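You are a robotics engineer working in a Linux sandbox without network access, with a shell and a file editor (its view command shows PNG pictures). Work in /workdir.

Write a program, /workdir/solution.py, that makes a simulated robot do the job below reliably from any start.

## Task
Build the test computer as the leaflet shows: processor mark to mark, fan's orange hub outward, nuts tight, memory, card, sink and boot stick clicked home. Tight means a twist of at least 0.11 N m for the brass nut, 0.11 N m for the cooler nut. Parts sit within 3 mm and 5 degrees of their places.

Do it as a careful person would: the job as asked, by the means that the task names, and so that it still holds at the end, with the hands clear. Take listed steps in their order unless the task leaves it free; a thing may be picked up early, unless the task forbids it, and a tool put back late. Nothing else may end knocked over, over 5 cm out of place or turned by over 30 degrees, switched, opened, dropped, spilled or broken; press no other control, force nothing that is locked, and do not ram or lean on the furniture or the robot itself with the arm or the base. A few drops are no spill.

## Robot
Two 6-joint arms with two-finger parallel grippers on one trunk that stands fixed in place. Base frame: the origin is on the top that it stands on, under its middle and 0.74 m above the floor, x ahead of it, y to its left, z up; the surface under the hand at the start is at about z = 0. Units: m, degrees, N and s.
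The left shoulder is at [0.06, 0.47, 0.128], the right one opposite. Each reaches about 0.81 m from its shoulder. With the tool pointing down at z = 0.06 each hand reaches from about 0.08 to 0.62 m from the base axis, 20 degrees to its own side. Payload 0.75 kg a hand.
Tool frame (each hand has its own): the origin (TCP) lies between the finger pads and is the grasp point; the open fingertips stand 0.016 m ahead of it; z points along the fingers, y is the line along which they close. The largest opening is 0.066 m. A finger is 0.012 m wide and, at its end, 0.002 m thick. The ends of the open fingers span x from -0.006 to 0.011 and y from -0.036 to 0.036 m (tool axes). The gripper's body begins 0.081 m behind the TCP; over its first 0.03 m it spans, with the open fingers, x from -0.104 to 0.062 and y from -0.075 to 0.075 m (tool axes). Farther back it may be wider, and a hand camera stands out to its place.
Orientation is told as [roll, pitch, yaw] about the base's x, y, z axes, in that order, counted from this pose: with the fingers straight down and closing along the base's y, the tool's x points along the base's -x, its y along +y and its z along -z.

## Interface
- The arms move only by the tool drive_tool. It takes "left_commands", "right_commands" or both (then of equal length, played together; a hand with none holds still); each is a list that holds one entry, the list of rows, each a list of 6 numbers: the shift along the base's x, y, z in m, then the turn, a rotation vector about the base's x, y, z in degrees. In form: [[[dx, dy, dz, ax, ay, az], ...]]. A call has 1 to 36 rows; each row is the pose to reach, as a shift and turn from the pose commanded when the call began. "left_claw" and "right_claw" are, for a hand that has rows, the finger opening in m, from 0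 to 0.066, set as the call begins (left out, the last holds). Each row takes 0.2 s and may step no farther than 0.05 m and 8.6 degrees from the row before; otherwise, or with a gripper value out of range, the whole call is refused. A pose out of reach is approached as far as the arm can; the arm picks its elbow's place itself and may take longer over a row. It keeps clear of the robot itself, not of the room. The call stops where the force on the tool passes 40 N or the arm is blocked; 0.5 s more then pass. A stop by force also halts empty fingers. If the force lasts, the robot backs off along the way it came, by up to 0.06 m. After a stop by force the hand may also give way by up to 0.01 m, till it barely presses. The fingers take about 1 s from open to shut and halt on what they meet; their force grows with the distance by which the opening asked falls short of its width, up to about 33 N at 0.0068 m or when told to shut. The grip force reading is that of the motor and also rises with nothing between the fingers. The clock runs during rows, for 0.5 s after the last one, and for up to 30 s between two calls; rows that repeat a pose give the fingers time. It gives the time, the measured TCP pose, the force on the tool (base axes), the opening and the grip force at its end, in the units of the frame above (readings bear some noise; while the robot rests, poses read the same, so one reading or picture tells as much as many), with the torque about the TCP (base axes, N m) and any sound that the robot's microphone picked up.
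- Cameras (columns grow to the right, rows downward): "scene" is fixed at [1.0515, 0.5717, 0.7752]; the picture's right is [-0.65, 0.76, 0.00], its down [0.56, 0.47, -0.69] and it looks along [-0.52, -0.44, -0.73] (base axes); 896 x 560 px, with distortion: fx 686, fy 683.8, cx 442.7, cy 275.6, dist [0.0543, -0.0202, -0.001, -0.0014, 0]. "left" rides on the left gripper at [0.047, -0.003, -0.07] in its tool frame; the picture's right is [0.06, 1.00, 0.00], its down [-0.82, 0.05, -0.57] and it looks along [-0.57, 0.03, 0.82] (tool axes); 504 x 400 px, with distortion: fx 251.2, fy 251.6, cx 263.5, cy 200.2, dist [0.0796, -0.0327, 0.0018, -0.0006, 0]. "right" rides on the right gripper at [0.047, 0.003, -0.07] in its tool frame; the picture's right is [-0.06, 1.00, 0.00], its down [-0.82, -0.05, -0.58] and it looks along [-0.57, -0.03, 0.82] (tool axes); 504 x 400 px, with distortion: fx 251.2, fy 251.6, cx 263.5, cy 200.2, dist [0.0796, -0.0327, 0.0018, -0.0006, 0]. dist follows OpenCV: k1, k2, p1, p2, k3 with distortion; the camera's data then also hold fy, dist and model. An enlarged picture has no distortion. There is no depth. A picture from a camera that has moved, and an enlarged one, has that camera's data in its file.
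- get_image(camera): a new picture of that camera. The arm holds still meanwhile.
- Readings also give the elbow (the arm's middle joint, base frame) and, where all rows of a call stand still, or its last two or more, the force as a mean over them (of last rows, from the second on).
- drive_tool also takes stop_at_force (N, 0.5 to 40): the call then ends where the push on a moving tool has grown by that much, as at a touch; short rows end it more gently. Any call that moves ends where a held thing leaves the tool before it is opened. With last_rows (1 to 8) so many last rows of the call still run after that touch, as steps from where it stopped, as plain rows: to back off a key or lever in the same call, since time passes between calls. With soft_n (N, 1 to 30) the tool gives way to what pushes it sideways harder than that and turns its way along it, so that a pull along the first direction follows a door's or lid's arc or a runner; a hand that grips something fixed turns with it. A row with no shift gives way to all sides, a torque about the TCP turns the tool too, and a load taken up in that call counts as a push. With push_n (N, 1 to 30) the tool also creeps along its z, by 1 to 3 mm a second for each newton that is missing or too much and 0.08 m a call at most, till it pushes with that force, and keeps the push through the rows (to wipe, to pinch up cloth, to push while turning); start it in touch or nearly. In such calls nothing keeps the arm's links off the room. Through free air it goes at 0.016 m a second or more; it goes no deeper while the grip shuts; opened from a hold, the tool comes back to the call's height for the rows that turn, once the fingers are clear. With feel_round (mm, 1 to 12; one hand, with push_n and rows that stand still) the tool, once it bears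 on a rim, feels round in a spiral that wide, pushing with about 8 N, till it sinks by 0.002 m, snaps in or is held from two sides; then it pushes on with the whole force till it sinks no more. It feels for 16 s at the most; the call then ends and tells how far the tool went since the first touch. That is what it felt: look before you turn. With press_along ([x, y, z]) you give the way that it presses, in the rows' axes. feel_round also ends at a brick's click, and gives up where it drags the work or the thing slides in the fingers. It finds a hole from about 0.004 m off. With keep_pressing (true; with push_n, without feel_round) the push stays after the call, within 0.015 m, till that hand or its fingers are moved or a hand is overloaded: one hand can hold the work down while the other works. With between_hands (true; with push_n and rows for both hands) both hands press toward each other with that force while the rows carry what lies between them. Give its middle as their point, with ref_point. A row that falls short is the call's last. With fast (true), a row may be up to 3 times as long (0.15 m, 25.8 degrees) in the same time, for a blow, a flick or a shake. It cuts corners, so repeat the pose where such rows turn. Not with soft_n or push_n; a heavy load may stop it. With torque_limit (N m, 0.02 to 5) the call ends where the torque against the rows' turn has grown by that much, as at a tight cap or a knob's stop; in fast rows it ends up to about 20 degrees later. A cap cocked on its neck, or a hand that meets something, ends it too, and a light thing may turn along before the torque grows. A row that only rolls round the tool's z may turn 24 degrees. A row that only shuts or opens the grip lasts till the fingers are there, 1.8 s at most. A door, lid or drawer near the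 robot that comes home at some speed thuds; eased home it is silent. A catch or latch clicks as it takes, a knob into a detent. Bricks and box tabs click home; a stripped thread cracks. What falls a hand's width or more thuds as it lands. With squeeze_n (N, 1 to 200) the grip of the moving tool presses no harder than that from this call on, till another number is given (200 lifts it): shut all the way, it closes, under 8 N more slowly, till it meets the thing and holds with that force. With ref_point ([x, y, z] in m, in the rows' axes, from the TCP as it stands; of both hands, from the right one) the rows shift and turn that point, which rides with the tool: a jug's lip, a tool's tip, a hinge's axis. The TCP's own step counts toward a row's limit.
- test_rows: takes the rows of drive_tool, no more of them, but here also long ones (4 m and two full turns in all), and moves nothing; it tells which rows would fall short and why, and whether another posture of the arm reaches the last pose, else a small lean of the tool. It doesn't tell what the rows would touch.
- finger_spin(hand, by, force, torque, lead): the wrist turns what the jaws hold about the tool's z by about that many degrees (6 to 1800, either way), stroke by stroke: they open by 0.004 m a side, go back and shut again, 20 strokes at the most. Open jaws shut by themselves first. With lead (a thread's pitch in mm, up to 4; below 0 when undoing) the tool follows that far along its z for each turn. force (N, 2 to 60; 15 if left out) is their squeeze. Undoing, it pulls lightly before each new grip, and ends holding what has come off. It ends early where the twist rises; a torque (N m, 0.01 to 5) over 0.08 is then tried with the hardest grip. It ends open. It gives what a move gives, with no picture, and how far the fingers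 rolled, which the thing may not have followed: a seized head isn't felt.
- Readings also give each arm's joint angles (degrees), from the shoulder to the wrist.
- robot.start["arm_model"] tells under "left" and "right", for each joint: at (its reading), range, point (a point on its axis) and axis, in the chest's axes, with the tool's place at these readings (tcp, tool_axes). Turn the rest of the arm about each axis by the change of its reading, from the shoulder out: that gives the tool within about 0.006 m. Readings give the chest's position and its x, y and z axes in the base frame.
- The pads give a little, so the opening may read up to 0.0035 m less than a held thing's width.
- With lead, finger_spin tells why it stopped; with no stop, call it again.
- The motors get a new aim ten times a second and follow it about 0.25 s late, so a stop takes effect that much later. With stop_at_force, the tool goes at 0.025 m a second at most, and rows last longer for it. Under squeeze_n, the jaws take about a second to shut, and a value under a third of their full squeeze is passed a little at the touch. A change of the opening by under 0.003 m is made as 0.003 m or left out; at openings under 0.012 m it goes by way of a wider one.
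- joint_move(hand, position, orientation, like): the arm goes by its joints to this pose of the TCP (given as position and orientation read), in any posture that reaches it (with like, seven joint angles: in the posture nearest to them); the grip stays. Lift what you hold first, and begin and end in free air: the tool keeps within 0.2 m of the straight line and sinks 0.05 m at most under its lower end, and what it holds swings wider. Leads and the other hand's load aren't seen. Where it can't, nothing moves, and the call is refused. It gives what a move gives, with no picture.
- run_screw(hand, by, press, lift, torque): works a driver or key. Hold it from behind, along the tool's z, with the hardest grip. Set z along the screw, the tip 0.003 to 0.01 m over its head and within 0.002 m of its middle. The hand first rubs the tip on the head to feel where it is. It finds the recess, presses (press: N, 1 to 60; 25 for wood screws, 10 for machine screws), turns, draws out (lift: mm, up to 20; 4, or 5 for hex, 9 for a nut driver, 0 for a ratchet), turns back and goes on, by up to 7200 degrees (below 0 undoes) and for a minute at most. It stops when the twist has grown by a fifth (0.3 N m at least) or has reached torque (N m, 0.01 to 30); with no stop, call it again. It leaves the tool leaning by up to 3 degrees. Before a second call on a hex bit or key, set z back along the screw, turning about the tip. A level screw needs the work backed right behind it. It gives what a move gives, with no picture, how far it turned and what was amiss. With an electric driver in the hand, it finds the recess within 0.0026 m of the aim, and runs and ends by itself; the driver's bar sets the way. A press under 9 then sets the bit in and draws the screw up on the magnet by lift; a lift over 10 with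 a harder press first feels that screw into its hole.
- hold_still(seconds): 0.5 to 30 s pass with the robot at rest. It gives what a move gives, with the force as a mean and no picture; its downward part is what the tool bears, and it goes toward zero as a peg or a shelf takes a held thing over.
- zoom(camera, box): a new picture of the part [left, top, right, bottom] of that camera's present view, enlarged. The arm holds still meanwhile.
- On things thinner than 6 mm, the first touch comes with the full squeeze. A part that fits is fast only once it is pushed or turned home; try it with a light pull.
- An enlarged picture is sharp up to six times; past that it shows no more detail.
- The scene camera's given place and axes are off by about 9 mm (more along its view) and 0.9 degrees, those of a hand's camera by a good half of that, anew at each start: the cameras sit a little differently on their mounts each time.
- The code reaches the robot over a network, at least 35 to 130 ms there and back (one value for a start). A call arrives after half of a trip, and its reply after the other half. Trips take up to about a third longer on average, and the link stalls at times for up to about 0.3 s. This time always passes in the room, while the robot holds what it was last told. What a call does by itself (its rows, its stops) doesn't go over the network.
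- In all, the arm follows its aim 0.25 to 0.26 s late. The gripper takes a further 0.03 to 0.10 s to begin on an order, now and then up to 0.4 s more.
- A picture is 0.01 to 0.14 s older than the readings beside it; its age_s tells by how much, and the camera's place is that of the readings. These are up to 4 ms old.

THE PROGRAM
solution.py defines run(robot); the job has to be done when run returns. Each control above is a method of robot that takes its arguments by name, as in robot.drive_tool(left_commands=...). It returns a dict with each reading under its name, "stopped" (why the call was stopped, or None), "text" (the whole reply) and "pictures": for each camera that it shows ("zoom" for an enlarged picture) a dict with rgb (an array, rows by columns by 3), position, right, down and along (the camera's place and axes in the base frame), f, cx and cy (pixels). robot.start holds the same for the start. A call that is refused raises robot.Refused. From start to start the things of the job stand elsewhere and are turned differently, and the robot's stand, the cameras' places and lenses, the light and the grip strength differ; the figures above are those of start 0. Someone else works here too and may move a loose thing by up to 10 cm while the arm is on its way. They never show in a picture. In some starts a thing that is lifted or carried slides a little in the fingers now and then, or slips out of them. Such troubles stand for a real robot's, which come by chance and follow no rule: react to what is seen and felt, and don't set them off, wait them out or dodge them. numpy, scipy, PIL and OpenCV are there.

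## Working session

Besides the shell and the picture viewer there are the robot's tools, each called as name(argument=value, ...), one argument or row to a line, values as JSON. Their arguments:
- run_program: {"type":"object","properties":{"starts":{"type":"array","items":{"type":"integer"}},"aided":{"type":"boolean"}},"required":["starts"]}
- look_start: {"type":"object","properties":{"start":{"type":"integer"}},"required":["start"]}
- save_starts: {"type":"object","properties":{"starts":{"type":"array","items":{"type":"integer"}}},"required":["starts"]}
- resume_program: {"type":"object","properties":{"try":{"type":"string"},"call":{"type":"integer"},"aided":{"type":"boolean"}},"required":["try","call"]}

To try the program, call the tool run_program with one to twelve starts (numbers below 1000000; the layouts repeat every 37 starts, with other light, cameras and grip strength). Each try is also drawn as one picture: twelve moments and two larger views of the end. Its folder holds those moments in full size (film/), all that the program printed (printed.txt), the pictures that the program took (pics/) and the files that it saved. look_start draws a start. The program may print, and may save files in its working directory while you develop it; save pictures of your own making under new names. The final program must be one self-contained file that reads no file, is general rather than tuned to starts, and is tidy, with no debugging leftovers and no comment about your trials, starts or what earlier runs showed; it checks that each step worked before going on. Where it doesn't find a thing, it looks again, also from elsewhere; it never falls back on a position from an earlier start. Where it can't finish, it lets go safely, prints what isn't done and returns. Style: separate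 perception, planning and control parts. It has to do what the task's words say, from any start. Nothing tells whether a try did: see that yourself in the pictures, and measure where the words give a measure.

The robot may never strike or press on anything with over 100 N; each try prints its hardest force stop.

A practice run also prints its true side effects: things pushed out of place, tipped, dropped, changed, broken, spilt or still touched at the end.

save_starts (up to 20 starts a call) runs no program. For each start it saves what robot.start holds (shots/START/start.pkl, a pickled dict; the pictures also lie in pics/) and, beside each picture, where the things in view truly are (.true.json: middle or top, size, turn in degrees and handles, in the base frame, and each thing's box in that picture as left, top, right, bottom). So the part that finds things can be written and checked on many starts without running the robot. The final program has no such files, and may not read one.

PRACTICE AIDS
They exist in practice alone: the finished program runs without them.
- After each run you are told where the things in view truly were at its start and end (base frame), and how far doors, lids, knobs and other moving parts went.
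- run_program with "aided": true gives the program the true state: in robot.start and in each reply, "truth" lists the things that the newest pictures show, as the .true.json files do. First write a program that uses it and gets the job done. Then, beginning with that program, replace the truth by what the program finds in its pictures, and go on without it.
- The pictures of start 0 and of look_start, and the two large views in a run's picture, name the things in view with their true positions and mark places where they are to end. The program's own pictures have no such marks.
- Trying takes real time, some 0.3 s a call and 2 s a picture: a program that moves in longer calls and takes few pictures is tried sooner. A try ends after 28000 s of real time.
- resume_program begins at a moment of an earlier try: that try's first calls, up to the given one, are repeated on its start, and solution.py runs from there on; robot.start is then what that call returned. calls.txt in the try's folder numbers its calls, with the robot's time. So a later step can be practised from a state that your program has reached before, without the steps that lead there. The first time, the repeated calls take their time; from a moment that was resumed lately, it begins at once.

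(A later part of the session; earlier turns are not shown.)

```bash
cd /workdir && cat src/b_parts.py src/h_control.py src/f_eyes.py
```

```text
# ======================================================================================
# The kinds of part: how each may be gripped, how it may lie, and what it takes to seat it
# ======================================================================================


@dataclass
class Pinch:
    """Two opposite faces: their normal, distance, and the spots between them for the pads, best first (mm)."""
    axis: np.ndarray
    width: float
    spots: list
    sweep: float = 180


@dataclass
class Grasps:
    """Tool poses in a part's frame, with the width gripped and a cost for each."""
    tools: np.ndarray
    widths: np.ndarray
    costs: np.ndarray
    checked: dict = field(default_factory=dict)

    def free(self, index, shape):
        """Whether the open hand keeps clear of the part itself."""
        if index not in self.checked:
            hand = hand_bodies(self.tools[index], opened(self.widths[index], 2.5 * MM))
            self.checked[index] = gap(skin(hand), [(shape, at())], MM) >= 0.15 * MM
        return self.checked[index]


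@dataclass(eq=False)
class Kind:
    shape: Shape
    pinches: list
    depth: float = 0.0
    alike: list = field(default_factory=lambda: [at()])
    rests: list = field(default_factory=lambda: [at()])
    clicks: bool = False
    screws: bool = False
    crown: tuple = (0, 0)
    aside: tuple = (0, 0, 0)
    let_go: float = 0.0
    weight: float = 0.1
    stands: bool = False

    @cached_property
    def middle(self):
        return (self.shape.low + self.shape.high) / 2

    @cached_property
    def size(self):
        return np.linalg.norm(self.shape.high - self.shape.low) / 2

    @cached_property
    def grasps(self):
        found = {}
        for pinch in self.pinches:
            inward = -Z if abs(pinch.axis[2]) < 0.5 else X
            angles = [angle for angle in np.arange(-180, 180, 7.5) if abs(angle) <= pinch.sweep]
            for (*spot, cost), angle, side in product(pinch.spots, angles, (1, -1)):
                along, across = rot(pinch.axis * angle * DEG) @ inward, side * pinch.axis
                axes = np.c_[np.cross(across, along), across, along]
                tool = pose(axes, np.array(spot) * MM - axes @ PAD)
                for turn in self.alike:
                    found.setdefault(fingerprint(turn @ tool), (turn @ tool, pinch.width * MM, cost))
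        return Grasps(*map(np.array, zip(*found.values())))


def fingerprint(matrix):
    return np.round(matrix[:3] * [99.7, 99.7, 99.7, 1997]).astype(int).tobytes()


def turns(count, axis=Z, centre=(0, 0, 0)):
    return [turn_about(axis * 2 * np.pi * index / count, np.array(centre) * MM) for index in range(count)]


def grid(xs, ys, zs, middle=(0, 0), cost=0.0):
    """Spots for the pads: the worse the farther from the middle, and each level a little worse than the one before."""
    return [(x, y, z, cost + np.hypot(x - middle[0], y - middle[1]) / 15 + 0.4 * rank)
            for x, y, (rank, z) in product(xs, ys, enumerate(zs))]


def nut_kind(colour):
    return Kind(nut(colour), [Pinch(Y, 15.7, grid([0], [0], (8, 9.5)), 60)], depth=7.2, alike=turns(24), stands=True,
                screws=True)


BOARD = Kind(board(), [Pinch(Y, 44.5, grid([3.4], [0], (4.8, 5.6, 6.4), (3.4, 0)), 45),
                       Pinch(X, 44.5, grid([20], [16.6], (4.8, 5.6, 6.4), (20, 0)), 45)], depth=9, weight=3)
BRASS_NUT, COOLER_NUT = nut_kind(BRASS), nut_kind(BLACK)
COIN = Kind(coin(), [Pinch(X, 3.2, grid([0], [0], (15, 17, 19)), 0), Pinch(Y, 20, grid([0], [0], (12.5, 13.5), cost=4), 30)],
            depth=8, alike=turns(24, X, (0, 0, 10)))
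SINK = Kind(sink(), [Pinch(X, 24, grid([0], (0, -9, 9), (9, 12)), 60), Pinch(Y, 36, grid([0], [0], (9, 12)), 60)],
            depth=4, alike=turns(2), clicks=True, stands=True)
PROCESSOR = Kind(processor(), [Pinch(axis, 32.9, grid([0], [0], (5.6, 6.3, 7, 7.6)), 40) for axis in (X, Y)], depth=2,
                 stands=True)
CONTACT_FRAME = Kind(contact_frame(), [Pinch(Y, 56, grid((0, -18, 18), [0], (5, 5.8, 6.6)), 60),
                                       Pinch(Y, 5.45, grid([0], [25.3], (5, 5.8, 6.6)), 60)], depth=4.7,
                     alike=turns(4), stands=True)
COOLER = Kind(cooler(), [Pinch(Y, 40, grid((0, -22, 22), [0], (92, 99)), 100)], depth=10, weight=3, stands=True)
FAN = Kind(fan(), [Pinch(Y, 25, grid([0], [0], [77]) + grid((-30, 30), [0], [74]), 100)], depth=45, let_go=10, weight=1,
           aside=(0, -6, 0), stands=True)
MEMORY = Kind(memory(), [Pinch(Y, 6.6, grid((0, -15, 15, -30, 30, -50, 52), [0], (29, 34)), 100)], depth=6, clicks=True,
              weight=0.3)
CARD = Kind(card(), [Pinch(X, 30.8, grid([14.6], (0, -20, 20, -45, 45), [92], (14.6, 0)), 100)], depth=8, clicks=True, crown=(4, 0),
            weight=3)
BOOT_STICK = Kind(boot_stick(), [Pinch(X, 9.1, grid([0], (0, -5, 5), (36, 41, 31, 26, 21)), 90),
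                                 Pinch(Y, 18, grid([0], [0], (36, 41, 22)), 90)], depth=9, clicks=True)
DRIVE = Kind(drive(), [Pinch(Y, 9.7, grid((0, -20, 20), [0], [88]), 100)], depth=33, weight=0.6)
# ======================================================================================
# Control: moving the soft, sticky joints to where they are wanted
# ======================================================================================

SAG = np.radians([0, -0.115, -0.115, -0.8, -0.7, 0])
DEAD_BAND = np.radians([0.28, 0.33, 0.52, 0.15, 0.13, 0.3])
DEAD_BAND_PER_LOAD = np.radians([0, 0.035, 0, 0, 0, 0])
STIFFNESS = np.array([100, 310, 350, 70, 80, 14])
ROW_SCATTER = spread(1.0, 0.12)
JOINT_SCATTER = np.radians([0.04, 0.04, 0.06, 0.1, 0.1, 0.1])
JOINT_SETS = np.array(list(product((False, True), repeat=6)))[1:]
MOST_ROWS, LONGEST_ROW, WIDEST_TURN = 36, 0.049, 8.4 * DEG
EVEN = np.array([1, 1, 1, 0.03, 0.03, 0.03])


class Dropped(Trouble):
    """The fingers have lost what they held."""


class Hand:
    """Drives one arm. It aims each joint past its goal by the joint's sag and friction, which it learns as it goes."""

    def __init__(self, robot, world, arm):
        self.robot, self.world, self.arm, self.name = robot, world, arm, arm.name
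        self.learnt = np.zeros((6, 2))
        self.unsure = np.tile(np.diag(np.radians([0.15, 0.1]) ** 2), (6, 1, 1))
        self.reply, self.heard = robot.start, ""
        self.load, self.held_width = 0.0, None
        self._lose_track()

    @property
    def tool(self):
        return self.arm.tool.pose

    @property
    def force(self):
        return self.world.stand.pose[:3, :3] @ self.reply[self.name + "_force"]

    @property
    def twist(self):
        """The torque on the wrist about the fingers."""
        return read_tool(self.reply, self.name)[:3, 2] @ self.reply[self.name + "_torque"]

    def lead(self, joints, heading):
        """How far the motors must aim past the joints to keep them there, or to move them on in the heading."""
        now = posture(joints)
        weight = now.gravity()
        band = DEAD_BAND + DEAD_BAND_PER_LOAD * np.abs(weight) + self.learnt[:, 1]
        return SAG * weight + self.load * now.jacobian(now.tool[:3, 3])[2] / STIFFNESS + self.learnt[:, 0] + heading * band

    def _learn(self, aim, heading, drift, scatter):
        self.unsure += np.diag([drift, 0.015 * DEG]) ** 2
        miss = aim - self.arm.joints - self.lead(self.arm.joints, heading)
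        for joint in np.flatnonzero((heading != 0) & (np.abs(miss) < 1.2 * DEG)):
            row = np.array([1, heading[joint]])
            cross = self.unsure[joint] @ row
            gain = cross / (row @ cross + scatter[joint] ** 2)
            self.learnt[joint] += gain * miss[joint]
            self.unsure[joint] -= np.outer(gain, cross)

    def _row_scatter(self):
        now = posture(self.arm.joints)
        back = np.linalg.pinv(now.jacobian(now.tool[:3, 3]))
        return np.sqrt(np.diag(back @ ROW_SCATTER @ back.T))

    def _pose_for(self, aim):
        return self.arm.nominal @ posture(aim).tool

    def _at_ease(self):
        """The commanded pose under which the arm stays where it is and presses on nothing."""
        return self._pose_for(self.arm.joints + self.lead(self.arm.joints, 0))

    def _lose_track(self):
        """After a call that moved the commanded pose by itself, guess it from the readings."""
        self.command, self.exact = self._at_ease(), False

    def _call(self, name, **arguments):
        self.reply = getattr(self.robot, name)(**arguments)
        self.heard += "".join(text for text in self.reply["text"].splitlines() if text.startswith("heard"))
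        for arm in self.world.arms.values():
            arm.read(self.reply)
        done = not self.reply["stopped"] and "out of reach" not in self.reply["text"]
        if not done:
            self._lose_track()
        if self.held_width is not None and self.arm.opening < self.held_width - max(1.2 * MM, 0.2 * self.held_width):
            self.load, self.held_width = 0.0, None
            raise Dropped(f"it slipped out of the {self.name} hand")
        return done

    def _jump(self, command):
        """Set the commanded pose outright, which is more exact than rows. Tells whether the robot took the order."""
        angles = Rotation.from_matrix(command[:3, :3] @ DOWN).as_euler("xyz", degrees=True)
        before = self.command, self.exact
        self.command, self.exact = command, True
        try:
            self._call("joint_move", hand=self.name, position=command[:3, 3].tolist(), orientation=angles.tolist(),
                       like=list(self.reply[self.name + "_joint angles"]))
        except self.robot.Refused as refusal:
            note("REFUSED", str(refusal))
            self.command, self.exact = before
            return False
        return True

    def play(self, commands, claw=None, **options):
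        """Run through commanded poses, a row for each. Tells whether all of them were run."""
        rows = [self.command]
        for command in commands:
            start = rows[-1]
            move, turn = difference(start, command)
            count = int(max(np.linalg.norm(move) / LONGEST_ROW, np.linalg.norm(turn) / WIDEST_TURN)) + 1
            rows += [between(start, command, (index + 1) / count) for index in range(count)]
        if claw is not None:
            options[self.name + "_claw"] = float(np.clip(claw, 0, WIDEST))
        for first in range(1, len(rows), MOST_ROWS):
            batch = rows[first:first + MOST_ROWS]
            steps = [np.r_[move, turn / DEG].tolist() for move, turn in (difference(self.command, row) for row in batch)]
            self.command = batch[-1]
            if not self._call("drive_tool", **{self.name + "_commands": [steps]}, **options):
                return False
        return True

    def follow(self, waypoints, claw=None, longest=44 * MM, shortest=8 * MM, free=True, before=0, after=0):
        """Go along a path in joint space that begins where the arm is, with some still rows before and after."""
        expected, commands = self.arm.joints, [self._at_ease()] * before
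        for joints in paced([self.arm.joints] + list(waypoints), longest, shortest)[0]:
            heading = np.sign(joints - expected) * (np.abs(joints - expected) > 0.06 * DEG)
            expected = np.where(heading != 0, joints, expected)
            aim = expected + self.lead(expected, heading)
            commands.append(self._pose_for(aim))
        done = self.play(commands + commands[-1:] * after, claw)
        if done and free and self.exact:
            self._learn(aim, heading, 0.1 * DEG, self._row_scatter())
        return done

    def slide(self, target, claw=None, **options):
        """Move the tool along a straight line."""
        return self.follow(line(self.arm, self.tool, target), claw, **options)

    def travel(self, target, claw=None):
        """Bring the tool to a pose by a free way."""
        for _ in range(3):
            router = Router(self.world, self.arm, max(self.arm.opening, claw or 0))
            waypoints, shortfall = router.way(self.arm.joints, self.arm.joints_for(target)[0])
            if shortfall > router.MARGIN:
                raise Trouble(f"no free way for the {self.name} arm")
            note("travel", self.name, len(waypoints), shortfall / MM) if shortfall > 0 else None
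            done = self.follow(waypoints[1:], claw)
            if not self.exact:
                self._jump(self._at_ease())
            if done or np.linalg.norm(self.miss(target) * EVEN) < 8 * MM:
                return
        raise Trouble(f"the {self.name} arm is blocked")

    def miss(self, target, focus=None):
        """The shift at focus and the turn that are left to the target."""
        focus = self.tool[:3, 3] if focus is None else focus
        change = target @ inverse(self.tool)
        return np.r_[carry(change, focus) - focus, rotvec(change)]

    def nudge(self, target, focus=None, weights=EVEN, push=None):
        """A short step toward the target with as few joints as will do, since each joint that moves adds scatter.
        With push, a force at focus, the motors lean on as far as it takes to exert it there."""
        focus = self.tool[:3, 3] if focus is None else focus
        effect = self.arm.linkage.effect(focus)
        weighted, wanted = effect * weights[:, None], self.miss(target, focus) * weights
        whole = self.arm.joints_for(target)[0] - self.arm.joints
        if 0.5 * DEG < np.abs(whole).max() < 25 * DEG and np.linalg.norm(wanted) > 4 * MM:
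            wanted = weighted @ whole
        columns = weighted[None] * JOINT_SETS[:, None]
        steps = np.linalg.solve(columns.transpose(0, 2, 1) @ columns + 0.004 ** 2 * np.eye(6),
                                (wanted @ columns)[..., None])[..., 0]
        costs = ((steps @ weighted.T - wanted) ** 2).sum(axis=1) + JOINT_SETS @ ((weighted * JOINT_SCATTER) ** 2).sum(axis=0)
        step = steps[(costs + 0.01 ** 2 * (steps ** 2).sum(axis=1)).argmin()]
        strain = np.zeros(6) if push is None else effect[:3].T @ push / STIFFNESS
        aim = self.arm.joints + step + strain + self.lead(self.arm.joints + step, np.sign(step))
        exact = self._jump(self._pose_for(aim))
        if not exact:
            self.play([self._pose_for(aim)])
        if self.exact and push is None:
            self._learn(aim, np.sign(step), 0.02 * DEG, JOINT_SCATTER if exact else self._row_scatter())

    def settle(self, target, tolerance, focus=None, weights=EVEN, tries=5):
        """Nudge until the readings show the tool near enough to the target; tells the miss that is left."""
        for attempt in range(tries + 1):
            left = np.linalg.norm(self.miss(target, focus) * weights)
            if left < tolerance * (1 + 0.15 * attempt) or attempt == tries:
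                return left
            self.nudge(target, focus, weights)

    def haul(self, target, tries=8):
        """Drag what the fingers hold over the table, pulling ever harder until it has come to the target."""
        pull = np.zeros(2)
        for _ in range(tries):
            miss = self.miss(target)[:2]
            if np.linalg.norm(miss) < 3 * MM:
                return
            effect = self.arm.linkage.effect(self.tool[:3, 3])[:2]
            more = 0.7 * np.linalg.solve(effect / STIFFNESS @ effect.T, miss)
            pull += more * min(1, 5 / np.linalg.norm(more))
            self.nudge(target, push=np.r_[pull, 0])
            note("haul", pull, self.miss(target)[:3] / MM, self.force)

    def shut(self):
        """Close the fingers and tell how far apart they stay."""
        self.play([self._at_ease()], 0)
        return self.arm.opening

    def open(self, opening):
        self.load, self.held_width = 0.0, None
        self.play([self._at_ease()], opening)
# ======================================================================================
# Perception: taking pictures and finding the things in them
# ======================================================================================


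class Eyes:
    """Takes pictures and lets them correct the estimate."""

    def __init__(self, robot, world):
        self.robot, self.world, self.estimate = robot, world, world.estimate
        self.plain = {name: View(picture) for name, picture in robot.start["pictures"].items()}

    def view(self, name, points=None, closest=6.0):
        """A picture from the scene camera or a hand's, enlarged on some points if they are given."""
        camera = self.world.scene if name == "scene" else self.world.arms[name].camera
        plain = self.plain[name]
        size, middle = plain.size, plain.size / 2
        if points is not None:
            plain.pose = camera.pose
            pixels = plain.project(points)[0]
            size = plain.size * np.clip(1.1 * (np.ptp(pixels, axis=0) / plain.size).max(), 1 / closest, 1)
            middle = np.clip((pixels.min(axis=0) + pixels.max(axis=0)) / 2, size / 2, plain.size - size / 2)
        box = np.round(np.r_[middle - size / 2, middle + size / 2]).astype(int).tolist()
        return View(self.robot.zoom(camera=name, box=box)["pictures"]["zoom"], camera)

    def occluders(self, view, things):
        bodies = self.world.bodies(things)
        for arm in self.world.arms.values():
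            own = view.camera is arm.camera
            bodies += hand_bodies(arm.tool.pose, arm.opening)[:4] if own else arm.bodies()
        return bodies

    def match(self, view, root, things, effort=1):
        view.pose = view.camera.pose
        trace = tracer(view, [thing.body for thing in things], self.occluders(view, things))
        points = trace(at(), 8, 100).points
        centre = points.mean(axis=0) if len(points) else root.pose[:3, 3]
        return fit(view, trace, centre, self.estimate.doubt(root, view.camera, centre), effort)

    def measure(self, view, root, things=None, slack=None, effort=1, least=0.45):
        """Fit things that hang together with root, which may have moved by slack. Tells whether they were seen."""
        things = self.world.family(root) if things is None else things
        if slack is not None:
            self.estimate.loosen(root, slack)
        found = self.match(view, root, things, effort)
        seen = found.count >= 25 and found.support >= least and found.surprise < 7
        note("measure", view, root, things, found, seen)
        if seen:
            self.estimate.update(root, view.camera, found)
        elif slack is not None:
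            self.estimate.loosen(root, -slack)
        view.pose = view.camera.pose
        return seen

    def measure_fingers(self, view, arm, effort=1):
        """Learn where the camera sits on the hand from the fingers in its picture."""
        view.pose, centre = arm.camera.pose, arm.tool.pose[:3, 3]
        found = fit(view, finger_tracer(view, arm.tool.pose, arm.opening), centre,
                    self.estimate.doubt(arm.tool, arm.camera, centre), effort)
        note("fingers", view, arm.tool, [], found, found.support > 0.6)
        if found.support > 0.6:
            found.information /= 4
            self.estimate.update(arm.tool, arm.camera, found)
        return found.support > 0.6

    def fixtures(self, without=()):
        """The trays and what stands untouched in their holders."""
        world = self.world
        loose = world.brass_nuts + world.cooler_nuts + [world.leaflet] + list(without)
        return [world.table] + [thing for thing in world.things[1:]
                                if thing.known and thing.parent is world.table and thing not in loose and not thing.moved]

    def surroundings(self, base, part):
        """The things that give a part's place its bearings, and the node that carries them all."""
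        if base is self.world.table:
            return base, self.fixtures([part])
        root = self.world.board if self.world.board in base.lineage() else self.world.frame
        return root, [thing for thing in self.world.family(root) if thing is not part]

    def inspect(self, camera, part, base, slack=None, places=(), effort=1):
        """One picture of a part, of other places for it and of what is round them. Tells what of it was seen."""
        corners = np.concatenate([carry(place, part.shape.corners) for place in (part.pose, *places)])
        view = self.view(camera, np.concatenate([corners + 0.025 * way for way in (X, -X, Y, -Y)]))
        placed = base is not None and self.measure(view, *self.surroundings(base, part))
        return placed, self.measure(view, part, slack=slack, effort=effort)

    def confirm(self, camera, part, slack=World.RESTING):
        """Whether a part that no hand holds is seen about where it is thought to be."""
        self.estimate.loosen(self.world.frame, JOSTLED)
        return self.inspect(camera, part, part.parent, slack)[1] or self.inspect(camera, part, part.parent, ASTRAY, effort=3)[1]
```

```bash
cd /workdir && cat src/b_models.py src/e_estimate.py
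```

```text
# ======================================================================================
# Models of the kit and of the hand (millimetres; x ahead, y left, z up as they stand in the trays)
# ======================================================================================

BLUE, DARK_BLUE, TEAL, GREEN = (50, 125, 190), (65, 100, 160), (40, 150, 150), (60, 125, 85)
WHITE, PALE, STEEL, ALLOY = (225, 225, 225), (205, 205, 203), (185, 185, 185), (170, 172, 177)
GREY, SLATE, BLACK, HOLE = (150, 150, 152), (105, 105, 108), (50, 50, 52), (14, 14, 14)
RED, YELLOW, BRASS, COPPER = (190, 45, 55), (220, 200, 75), (190, 155, 65), (180, 110, 55)
CREAM, BROWN, ORANGE, MAT = (210, 203, 182), (80, 50, 42), (200, 108, 55), (145, 178, 158)


def patch(points, z, colour, exact=True):
    """A flat mark on a level surface."""
    return Solid(np.array([[x, y, level] for x, y in points for level in (z - 0.05, z + 0.03)], float), colour, exact)


def spot(x, y, radius, z, colour, stretch=1.0):
    angles = np.arange(16) * np.pi / 8
    return patch(np.c_[x + stretch * radius * np.cos(angles), y + radius * np.sin(angles)], z, colour)


def stud(x, y, foot, top):
    rings = [rod((x, y), radius, span, STEEL, sides=12).corners
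             for radius, span in ((1.9, (foot, top - 1.7)), (1.0, (top - 1, top - 0.3)))]
    return Solid(np.concatenate(rings), STEEL)


def pocket(centre, half, span, wall, chamfer, colour, floor=HOLE):
    """An open box whose mouth is chamfered."""
    (x, y), (half_x, half_y), (foot, top) = centre, half, span
    profile = [(0, foot), (0, top), (wall - chamfer, top), (wall, top - 1.3 * chamfer), (wall, foot)]
    solids = [box(about(x, half_x - wall / 2), about(y, half_y - wall / 2), (foot, foot + 0.3), floor, False)]
    for side in (1, -1):
        for corners in ([[x + side * (half_x - d), y + end * half_y, z] for d, z in profile for end in (1, -1)],
                        [[x + end * half_x, y + side * (half_y - d), z] for d, z in profile for end in (1, -1)]):
            solids.append(Solid(np.array(corners), colour))
    return solids


def brackets(centre, half, legs, wall, top, colour):
    """Four corner pieces round a rectangle."""
    (x, y), (half_x, half_y) = centre, half
    return [box((x + a * half_x, x + a * (half_x - along_x)), (y + b * half_y, y + b * (half_y - along_y)),
                (0, top), colour)
            for a in (1, -1) for b in (1, -1) for along_x, along_y in ((wall, legs[1]), (legs[0], wall))]


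TRAY_X, TRAY_Y, TRAY_FLOOR, TRAY_RIM = (-147.6, 175.3), (195.1, 445.1), 4.0, 11.0
BOARD_STUDS = ((-80, -142), (82, 58))
POST = (-66, 89)
STANDOFFS = ((-80, -22), (-80, 58), (20, -137), (20, -42), (82, -142))
BAYS = ((55, 115), (55, 145))
COOLER_STUDS = ((20, 52), (20, -52))
MEMORY_SLOTS = tuple((21, -104.2 + 9 * index) for index in range(4))


def trays():
    solids = [box((-420, 225), (-590, 590), (-20, 0), MAT, False)]
    for side in (1, -1):
        ys = sorted(side * np.array(TRAY_Y))
        solids += [box(TRAY_X, ys, (0, TRAY_FLOOR), GREY)] + walls(TRAY_X, ys, (TRAY_FLOOR, TRAY_RIM), 2.8, GREY)
    holders = [((-90, 235), (44, 16), 14, 3), ((-90, 375), (20.8, 20.8), 9.5, 2.5), ((90, 348), (4.6, 8.5), 14, 2),
               ((10, 300), (38.5, 8.3), 25, 2.8), ((10, 340), (38.5, 8.3), 25, 2.8), ((147, 412), (3.6, 12.1), 11.3, 1.8),
               ((45, 380), (70, 6.7), 18, 2.8), ((45, 418), (70, 6.7), 18, 2.8)]
    for centre, half, top, wall in holders:
        solids += pocket(centre, half, (TRAY_FLOOR, top), wall, 0.9, SLATE, SLATE)
    solids += [box(about(7 + x, 2.2), about(240, 28.2), (TRAY_FLOOR, 12), SLATE) for x in (-11.3, 11.3)]
    solids += [box(about(83, 11), about(235, 11), (TRAY_FLOOR, 12), SLATE, False),
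               box((-117, -109), about(-340, 48), (TRAY_FLOOR, 11), SLATE, False),
               box((-93, -85), about(-337, 70), (TRAY_FLOOR, 16), SLATE, False)]
    return Shape(solids)


def leaflet():
    face = [[x + back, y, z] for x, z in ((-150, 0), (-270, 285)) for y in (-213, 213) for back in (0, -3)]
    return Shape([Solid(np.array(face, float), WHITE, False)])


def frame():
    solids = [bevelled((-105, 105), (-165, 165), (4, 12), ALLOY, 1.5),
              box(about(POST[0], 5.8), about(POST[1], 5.8), (12, 138), ALLOY), stud(*POST, 138, 147)]
    solids += [rod(centre, 4.5, (12, 24), BRASS, sides=6) for centre in BOARD_STUDS + STANDOFFS]
    solids += [stud(*centre, 24, 33) for centre in BOARD_STUDS]
    for centre in BAYS:
        solids += pocket(centre, (39, 8.9), (12, 47), 3.5, 1.7, (68, 66, 65), (68, 66, 65))
    return Shape(solids)


def board():
    solids = [box((-95.4, 95.8), (-114.8, 114.8), (-1.6, 0), DARK_BLUE), box((-92, 94), (-90, 90), (-0.1, 0.01), BLUE),
              spot(-80, -100, 2.4, 0, HOLE), spot(82, 100, 2.4, 0, HOLE),
              patch([(43.8, -40.2), (60.2, -40.2), (60.2, -23.9)], 0, YELLOW),
              box((-58, -48), (-64.2, -30.2), (0, 8.3), WHITE), box((-34.5, 45), (90, 113.6), (0, 31), (160, 160, 160)),
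              box(about(20, 19), about(0, 19), (0, 2.7), (80, 80, 82)), box(about(20, 16), about(0, 16), (0, 2.75), BRASS),
              box(about(79, 10), about(45, 15), (0, 1.15), (90, 90, 92))]
    solids += [spot(x, y, 2.85, 0.02, BLACK, 1.4) for x, y in ((-81.3, -82.9), (-81.3, 82.9), (84.2, 82.9))]
    solids += [box(about(-28, 4), about(11 * index, 4), (0, 4.4), (70, 70, 72)) for index in range(-3, 4)]
    solids += [rod((12 + 11 * index, 82), 3.2, (0, 7.8), STEEL, sides=12) for index in range(-3, 4)]
    solids += brackets((20, 0), (22.25, 22.25), (11.3, 11.3), 3, 4.7, BLACK)
    solids += brackets((79, 45), (14.4, 20.4), (6.5, 12.5), 2.2, 5, WHITE)
    solids += pocket((-80, 20), (3.85, 47.7), (0, 9.3), 2.9, 1.2, WHITE)
    solids += pocket((83, -45.5), (4.3, 8.3), (0, 11.3), 1.8, 0.9, (150, 155, 170), (30, 40, 120))
    solids += pocket((83, -5), (4.1, 12.5), (0, 10.1), 2.2, 0.9, BLACK)
    for centre in COOLER_STUDS:
        solids += [rod(centre, 4.45, (0, 15), BLACK), stud(*centre, 15, 25.3)]
    for index, centre in enumerate(MEMORY_SLOTS):
        solids += pocket(centre, (69.5, 3.6), (0, 7.2), 2.65, 1.1, BLACK if index % 2 else WHITE)
        solids += [box(about(centre[0] + end, 1.8), about(centre[1], 2.9), (0, 11), WHITE) for end in (-71.2, 71.2)]
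    return Shape(solids)


def nut(colour):
    return Shape([rod((0, 0), 7.87, (2.9, 12.9), colour, sides=24), rod((0, 0), 4.5, (0, 2.9), colour, exact=False),
                  spot(0, 0, 2.1, 12.9, tuple(0.35 * np.array(colour)))])


def coin():
    return Shape([rod((0, 10), 10, (-1.6, 1.6), STEEL, axis=0, sides=32)])


def sink():
    fins = [box((-12, 12), about(y, 0.68), (2, 17), BRASS) for y in np.linspace(-17.35, 17.35, 10)]
    return Shape(fins + [box((-12, 12), (-18, 18), (0, 2), BRASS)])


def processor():
    return Shape([box(about(0, 18.8), about(0, 18.8), (0, 1.25), GREEN),
                  box(about(0, 16.45), about(0, 16.45), (1.25, 3.5), GREEN),
                  box(about(0, 16.45), about(0, 16.45), (3.5, 4.65), PALE),
                  patch([(15.9, -15.9), (3, -15.9), (15.9, -3)], 4.65, YELLOW)])


def contact_frame():
    return Shape(walls(about(0, 28), about(0, 28), (0, 6.5), 5.45, RED))


def cooler():
    solids = [box((-40, 40), (-20, 20), (30, 105.5), (120, 120, 120)), box((-40, 40), (-20, 20), (105.5, 106.1), PALE),
              box(about(0, 17.8), about(0, 17.8), (0, 8), COPPER), box((-20, 20), (-14, 14), (8, 30), COPPER, False),
              box((-9.1, 9.1), (-61, 61), (8, 11), PALE)]
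    for side in (1, -1):
        solids += [rod((22.1 * side, y), 3, (106.1, 107.4), COPPER, sides=12) for y in (9, -9)]
        solids += [spot(0, 52 * side, 2.7, 11, BLACK),
                   box((41 * side, 43.5 * side), (-48.5, -20), (24, 72), BLACK),
                   box((33 * side, 43.5 * side), (-48.5, -46), (24, 72), BLACK),
                   box((32 * side, 43.5 * side), (-48.5, -20), (24, 27), BLACK)]
    return Shape(solids)


def fan():
    solids = [box((-40, 40), (8.4 * side, 12.5 * side), (0, 80), CREAM) for side in (1, -1)]
    return Shape(solids + [rod((40, 0), 40, (-8.4, 8.4), CREAM, 1, 24, False),
                           rod((40, 0), 37, (-12.53, 12.53), BROWN, 1, 32),
                           rod((40, 0), 10, (-12.56, 0), ORANGE, 1, 12, False),
                           rod((40, 0), 13, (0, 12.56), CREAM, 1, 12, False)])


def memory():
    return Shape([bevelled((-63.1, 63.1), (-3.3, 3.3), (9, 40), RED, 0.95), box((-66.5, 66.5), (-0.8, 0.8), (0, 31), BLACK),
                  box((44, 60.2), (-3.5, 3.5), (9, 40.2), WHITE)])


def card():
    solids = [box((0.9, 30), (-80, 90.2), (12.2, 105.1), WHITE), box((-0.8, 0.8), (-80.2, 91.5), (8, 105.3), BLACK),
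              box((-0.8, 0.8), (-44.5, 44.5), (0, 8), BRASS, False), box((-2, 29), (96.2, 97.2), (4.9, 112), GREY),
              box((3.1, 24.7), (97.2, 122), (110.4, 112), STEEL), spot(14, 111, 2.9, 112, SLATE)]
    for y in (-37.1, 46.9):
        solids += [rod((y, 58.9), 38.3, (29.9, 30.02), BLACK, 0, 32), rod((y, 58.9), 10, (29.9, 30.05), TEAL, 0, 12, False)]
    return Shape(solids)


def boot_stick():
    return Shape([bevelled((-4.55, 4.55), (-9, 9), (11.5, 45.4), YELLOW, 1.5),
                  box((-2.25, 2.25), (-6, 6), (0, 11.5), STEEL, False)])


def drive():
    labels = [box((-28, 28), about(4.85 * side, 0.03), (38.7, 89), PALE) for side in (1, -1)]
    return Shape([bevelled((-35.1, 35.1), (-4.85, 4.85), (0, 100), TEAL, 0.6)] + labels)


def blade(side):
    """The slim end of a finger in the tool's axes, with the hand shut."""
    corners = [[-1.3, 0, 15.3], [8.4, 0, 15.3], [-1.3, 1.9, 15.3], [8.4, 1.9, 15.3],
               [-14.3, 3.5, -20], [15.4, 3.5, -20], [-14.3, 17.4, -20], [15.4, 17.4, -20]]
    return Shape([Solid(np.array(corners) * [1, side, 1], BLACK, False)])


def knuckle(side):
    sections = ((-20, (-14.3, 16), (3.5, 17.4)), (-41, (-22, 24), (5.5, 27)), (-54, (-27, 27), (7, 28)),
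                (-81, (-22, 22), (7, 30)))
    solids = [box(xs, side * np.array(ys), (z,), None).corners for z, xs, ys in sections]
    return Shape([Solid(np.concatenate(part), BLACK, False) for part in (solids[:2], solids[1:])])


FINGER_EDGES = np.array([[[8.44, 1.83, 15.2], [18.35, 24.06, -35]], [[-27.06, 7.03, -55], [-1.32, -0.11, 15.2]],
                         [[-1.32, -0.11, 15.2], [8.44, -0.11, 15.2]]]) * MM
BLADES = {side: blade(side) for side in (1, -1)}
KNUCKLES = {side: knuckle(side) for side in (1, -1)}
PALM = Shape([box((-21, 21), (-75, 75), (-107, -81), BLACK, False), box((-30, 29), (-26, 26), (-205, -81), BLACK, False),
              box((-106, -58), (-22, 22), (-130, -88), BLACK, False), box((-60, -25), (-12, 12), (-135, -95), BLACK, False)])
LENS = Shape([box((37, 62), (-13, 13), (-92, -68), BLACK, False)])
LINKS = (Shape([box((-25, 25), (-45, 45), (-30, 310), BLACK, False), box((-25, 85), (-45, 45), (270, 325), BLACK, False)]),
         Shape([box((-22, 22), (-32, 32), (-25, 320), BLACK, False)]))
PAD = np.array([3.3, 0, 11.3]) * MM
TIP = np.array([[-1.3, 0, 15.3], [8.4, 0, 15.3]]) * MM
NARROWEST, WIDEST = 0.0122, 0.066


def opened(width, margin):
    return float(np.clip(width + 2 * margin, NARROWEST, WIDEST))


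def hand_bodies(tool, opening):
    """The two blades first, then the bulkier pieces of a hand."""
    fingers = [(shapes[side], tool @ shift(Y * side * opening / 2)) for shapes in (BLADES, KNUCKLES) for side in (1, -1)]
    return fingers + [(PALM, tool), (LENS, tool)]
# ======================================================================================
# Perception: one joint estimate of where the arms, the cameras and the things truly are
# ======================================================================================


class Node:
    """A pose relative to a parent. Its error is a shift and a turn in its own axes."""

    def __init__(self, parent, local):
        self.parent, self.local, self.errors = parent, local, None

    @property
    def pose(self):
        return self.local if self.parent is None else self.parent.pose @ self.local

    def lineage(self):
        return [self] + (self.parent.lineage() if self.parent else [])

    def effect(self, centre):
        """The shift at centre and the turn that each of its six errors causes."""
        place = self.pose
        axes = place[:3, :3]
        return np.block([[axes, np.cross(axes.T, centre - place[:3, 3]).T], [np.zeros((3, 3)), axes]])

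    def correct(self, step):
        self.local = self.local @ pose(rot(step[3:]), step[:3])


class Linkage(Node):
    """An arm from the shoulder to the tool. Its errors are the offsets of the joints' readings."""

    def __init__(self, parent):
        super().__init__(parent, at())
        self.joints, self.offsets = np.zeros(6), np.zeros(6)

    def effect(self, centre):
        base = self.parent.pose
        return np.kron(np.eye(2), base[:3, :3]) @ self.posture.jacobian(carry(inverse(base), centre))

    def correct(self, step):
        self.offsets = self.offsets + step
        self.place(self.joints)

    def place(self, joints):
        self.joints, self.posture = joints, posture(joints + self.offsets)
        self.local = self.posture.tool


class Thing(Node):
    def __init__(self, name, shape, parent, local, kind=None):
        super().__init__(parent, local)
        self.name, self.shape, self.kind = name, shape, kind
        self.known, self.moved = True, False

    @property
    def body(self):
        return self.shape, self.pose

    @property
    def middle(self):
        return carry(self.pose, (self.shape.low + self.shape.high) / 2)


class Estimate:
    """A Kalman filter over the errors of a tree of nodes."""

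    def __init__(self):
        self.nodes, self.covariance = [], np.zeros((0, 0))

    def add(self, node, doubt):
        node.errors = slice(len(self.covariance), len(self.covariance) + 6)
        self.nodes.append(node)
        self.covariance = np.pad(self.covariance, (0, 6))
        self.loosen(node, doubt)
        return node

    def loosen(self, node, doubt):
        self.covariance[node.errors, node.errors] += doubt

    def fade(self, node, share):
        self.covariance[node.errors] *= share
        self.covariance[:, node.errors] *= share

    def attach(self, node, parent, local, doubt):
        node.parent, node.local = parent, local
        self.fade(node, 0)
        self.loosen(node, doubt)

    def rows(self, node, reference, centre):
        rows = np.zeros((6, len(self.covariance)))
        for sign, end in ((1, node), (-1, reference)):
            for link in end.lineage():
                rows[:, link.errors] += sign * link.effect(centre)
        return rows

    def doubt(self, node, reference, centre):
        """The covariance of one node's pose as seen from another."""
        rows = self.rows(node, reference, centre)
        return rows @ self.covariance @ rows.T + spread(0.02, 0.01)

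    def update(self, node, reference, found):
        """Take in a fit of node that was made, under the present doubt, in pictures from reference."""
        rows = self.rows(node, reference, found.centre)
        cross = self.covariance @ rows.T
        prior = rows @ cross + spread(0.02, 0.01)
        information = np.linalg.solve(np.eye(6) + found.information @ spread(0.1, 0.06), found.information)
        errors = cross @ np.linalg.solve(prior, found.step)
        self.covariance -= cross @ np.linalg.solve(np.eye(6) + information @ prior, information) @ cross.T
        self.covariance = (self.covariance + self.covariance.T) / 2
        for each in self.nodes:
            each.correct(errors[each.errors])


def restated(doubt, axes, centre=np.zeros(3)):
    """A covariance about centre and along axes, both given in a node's frame, as one of the node's errors."""
    change = np.block([[axes, np.cross(axes.T, -centre).T], [np.zeros((3, 3)), axes]])
    return change @ doubt @ change.T


class Arm:
    """What is believed about one arm, its hand and its camera."""
    WOBBLE = spread(0.7, 0.15)

    def __init__(self, name, estimate, stand, start):
        self.name, self.estimate, self.side = name, estimate, SIDES[name]
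        self.nominal = shift(SHOULDER * [1, self.side, 1])
        self.shoulder = estimate.add(Node(stand, self.nominal), spread((3, 3, 1.5), (0.2, 0.2, 0.1)))
        self.linkage = estimate.add(Linkage(self.shoulder), np.diag(np.radians([1.2, 0.5, 0.6, 3, 1.3, 2.7]) ** 2))
        self.tool = estimate.add(Node(self.linkage, at()), self.WOBBLE)
        mount = inverse(read_tool(start, name)) @ camera_pose(start["pictures"][name])
        self.camera = estimate.add(Node(self.tool, mount), spread((4, 4, 6.5), 0.4))
        self.opening = WIDEST
        self.read(start)

    @property
    def joints(self):
        return self.linkage.joints

    def read(self, reply):
        """Take in new readings. What the joint offsets don't explain changes as the arm moves."""
        joints = read_joints(reply, self.name)
        travel = np.linalg.norm(joints - self.joints)
        if travel > 0.01 * DEG:
            share = np.exp(-travel / (40 * DEG))
            self.estimate.fade(self.tool, share)
            self.estimate.loosen(self.tool, (1 - share ** 2) * self.WOBBLE + spread(0.1, 0.03))
            self.tool.local = between(at(), self.tool.local, share)
        self.linkage.place(joints)
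        self.opening = reply[self.name + "_opening"]

    def joints_for(self, tools):
        """The joint readings at which the tool truly has these poses, and the arm's stretch there."""
        joints, stretch = solve(inverse(self.shoulder.pose) @ tools @ inverse(self.tool.local))
        return joints - self.linkage.offsets, stretch

    def links_at(self, joints):
        base = self.shoulder.pose
        upper, fore, tool = posture(joints + self.linkage.offsets).links
        return base @ upper, base @ fore, base @ tool @ self.tool.local

    def bodies(self, joints=None):
        *links, tool = self.links_at(self.joints if joints is None else joints)
        return hand_bodies(tool, self.opening) + list(zip(LINKS, links))


class World:
    """The arms, the scene camera and the kit. The trays' place on the table is the frame of reference."""
    RESTING = spread((0.5, 0.5, 0.15), (0.4, 0.4, 0.7))

    def __init__(self, start):
        self.estimate = estimate = Estimate()
        self.table = estimate.add(Thing("trays", trays(), None, at()), spread(0, 0))
        self.stand = estimate.add(Node(self.table, at(-470)), spread((70, 70, 3), (0.2, 0.2, 2)))
        self.scene = estimate.add(Node(self.stand, camera_pose(start["pictures"]["scene"])), spread(9, 0.7))
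        self.arms = {name: Arm(name, estimate, self.stand, start) for name in SIDES}
        self.things = [self.table]
        self.leaflet = self._add("leaflet", leaflet(), at())
        self.frame = self._add("frame", frame(), at(), doubt=spread((1, 1, 0.1), (0.05, 0.05, 0.4)))
        self.board = self._part("main board", BOARD, at(67, -320, 19.6))
        self.brass_nuts = [self._part("brass nut", BRASS_NUT, at(x, y, 4)) for x, y in ((145, 222), (145, 259), (-72, 279))]
        self.cooler_nuts = [self._part("cooler nut", COOLER_NUT, at(145, y, 4)) for y in (333, 370)]
        self.coin = self._part("coin cell", COIN, at(147, 412, 4))
        self.sink = self._part("chipset sink", SINK, at(90, 300, 4))
        self.processor = self._part("processor", PROCESSOR, at(83, 235, 12))
        self.contact_frame = self._part("contact frame", CONTACT_FRAME, at(7, 240, 12))
        self.cooler = self._part("tower cooler", COOLER, at(-90, 375, 4))
        self.fan = self._part("fan", FAN, at(-90, 235, 4))
        self.memory = [self._part("memory stick", MEMORY, at(45, y, 4) @ pose(rot(X * -1.85 * DEG))) for y in (380, 418)]
        self.card = self._part("video card", CARD, at(-113, -340, 4))
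        self.boot_stick = self._part("boot stick", BOOT_STICK, at(90, 348, 4))
        self.drives = [self._part("slim drive", DRIVE, at(10, y, 4)) for y in (300, 340)]

    def _add(self, name, shape, place, kind=None, doubt=RESTING):
        self.things.append(self.estimate.add(Thing(name, shape, self.table, place, kind), doubt))
        return self.things[-1]

    def _part(self, name, kind, place):
        return self._add(name, kind.shape, place, kind)

    def other(self, arm):
        return next(each for each in self.arms.values() if each is not arm)

    def holder(self, part):
        return next((arm for arm in self.arms.values() if part.parent is arm.tool), None)

    def family(self, root):
        """A node's things: itself and all that rides on it."""
        return [thing for thing in self.things if thing.known and root in thing.lineage()]

    def bodies(self, without=()):
        return [thing.body for thing in self.things if thing.known and thing not in without]


@dataclass(eq=False)
class Seat:
    """Where a part is to end, relative to the thing that takes it."""
    base: Thing
    local: np.ndarray

    @property
    def pose(self):
        return self.base.pose @ self.local
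```

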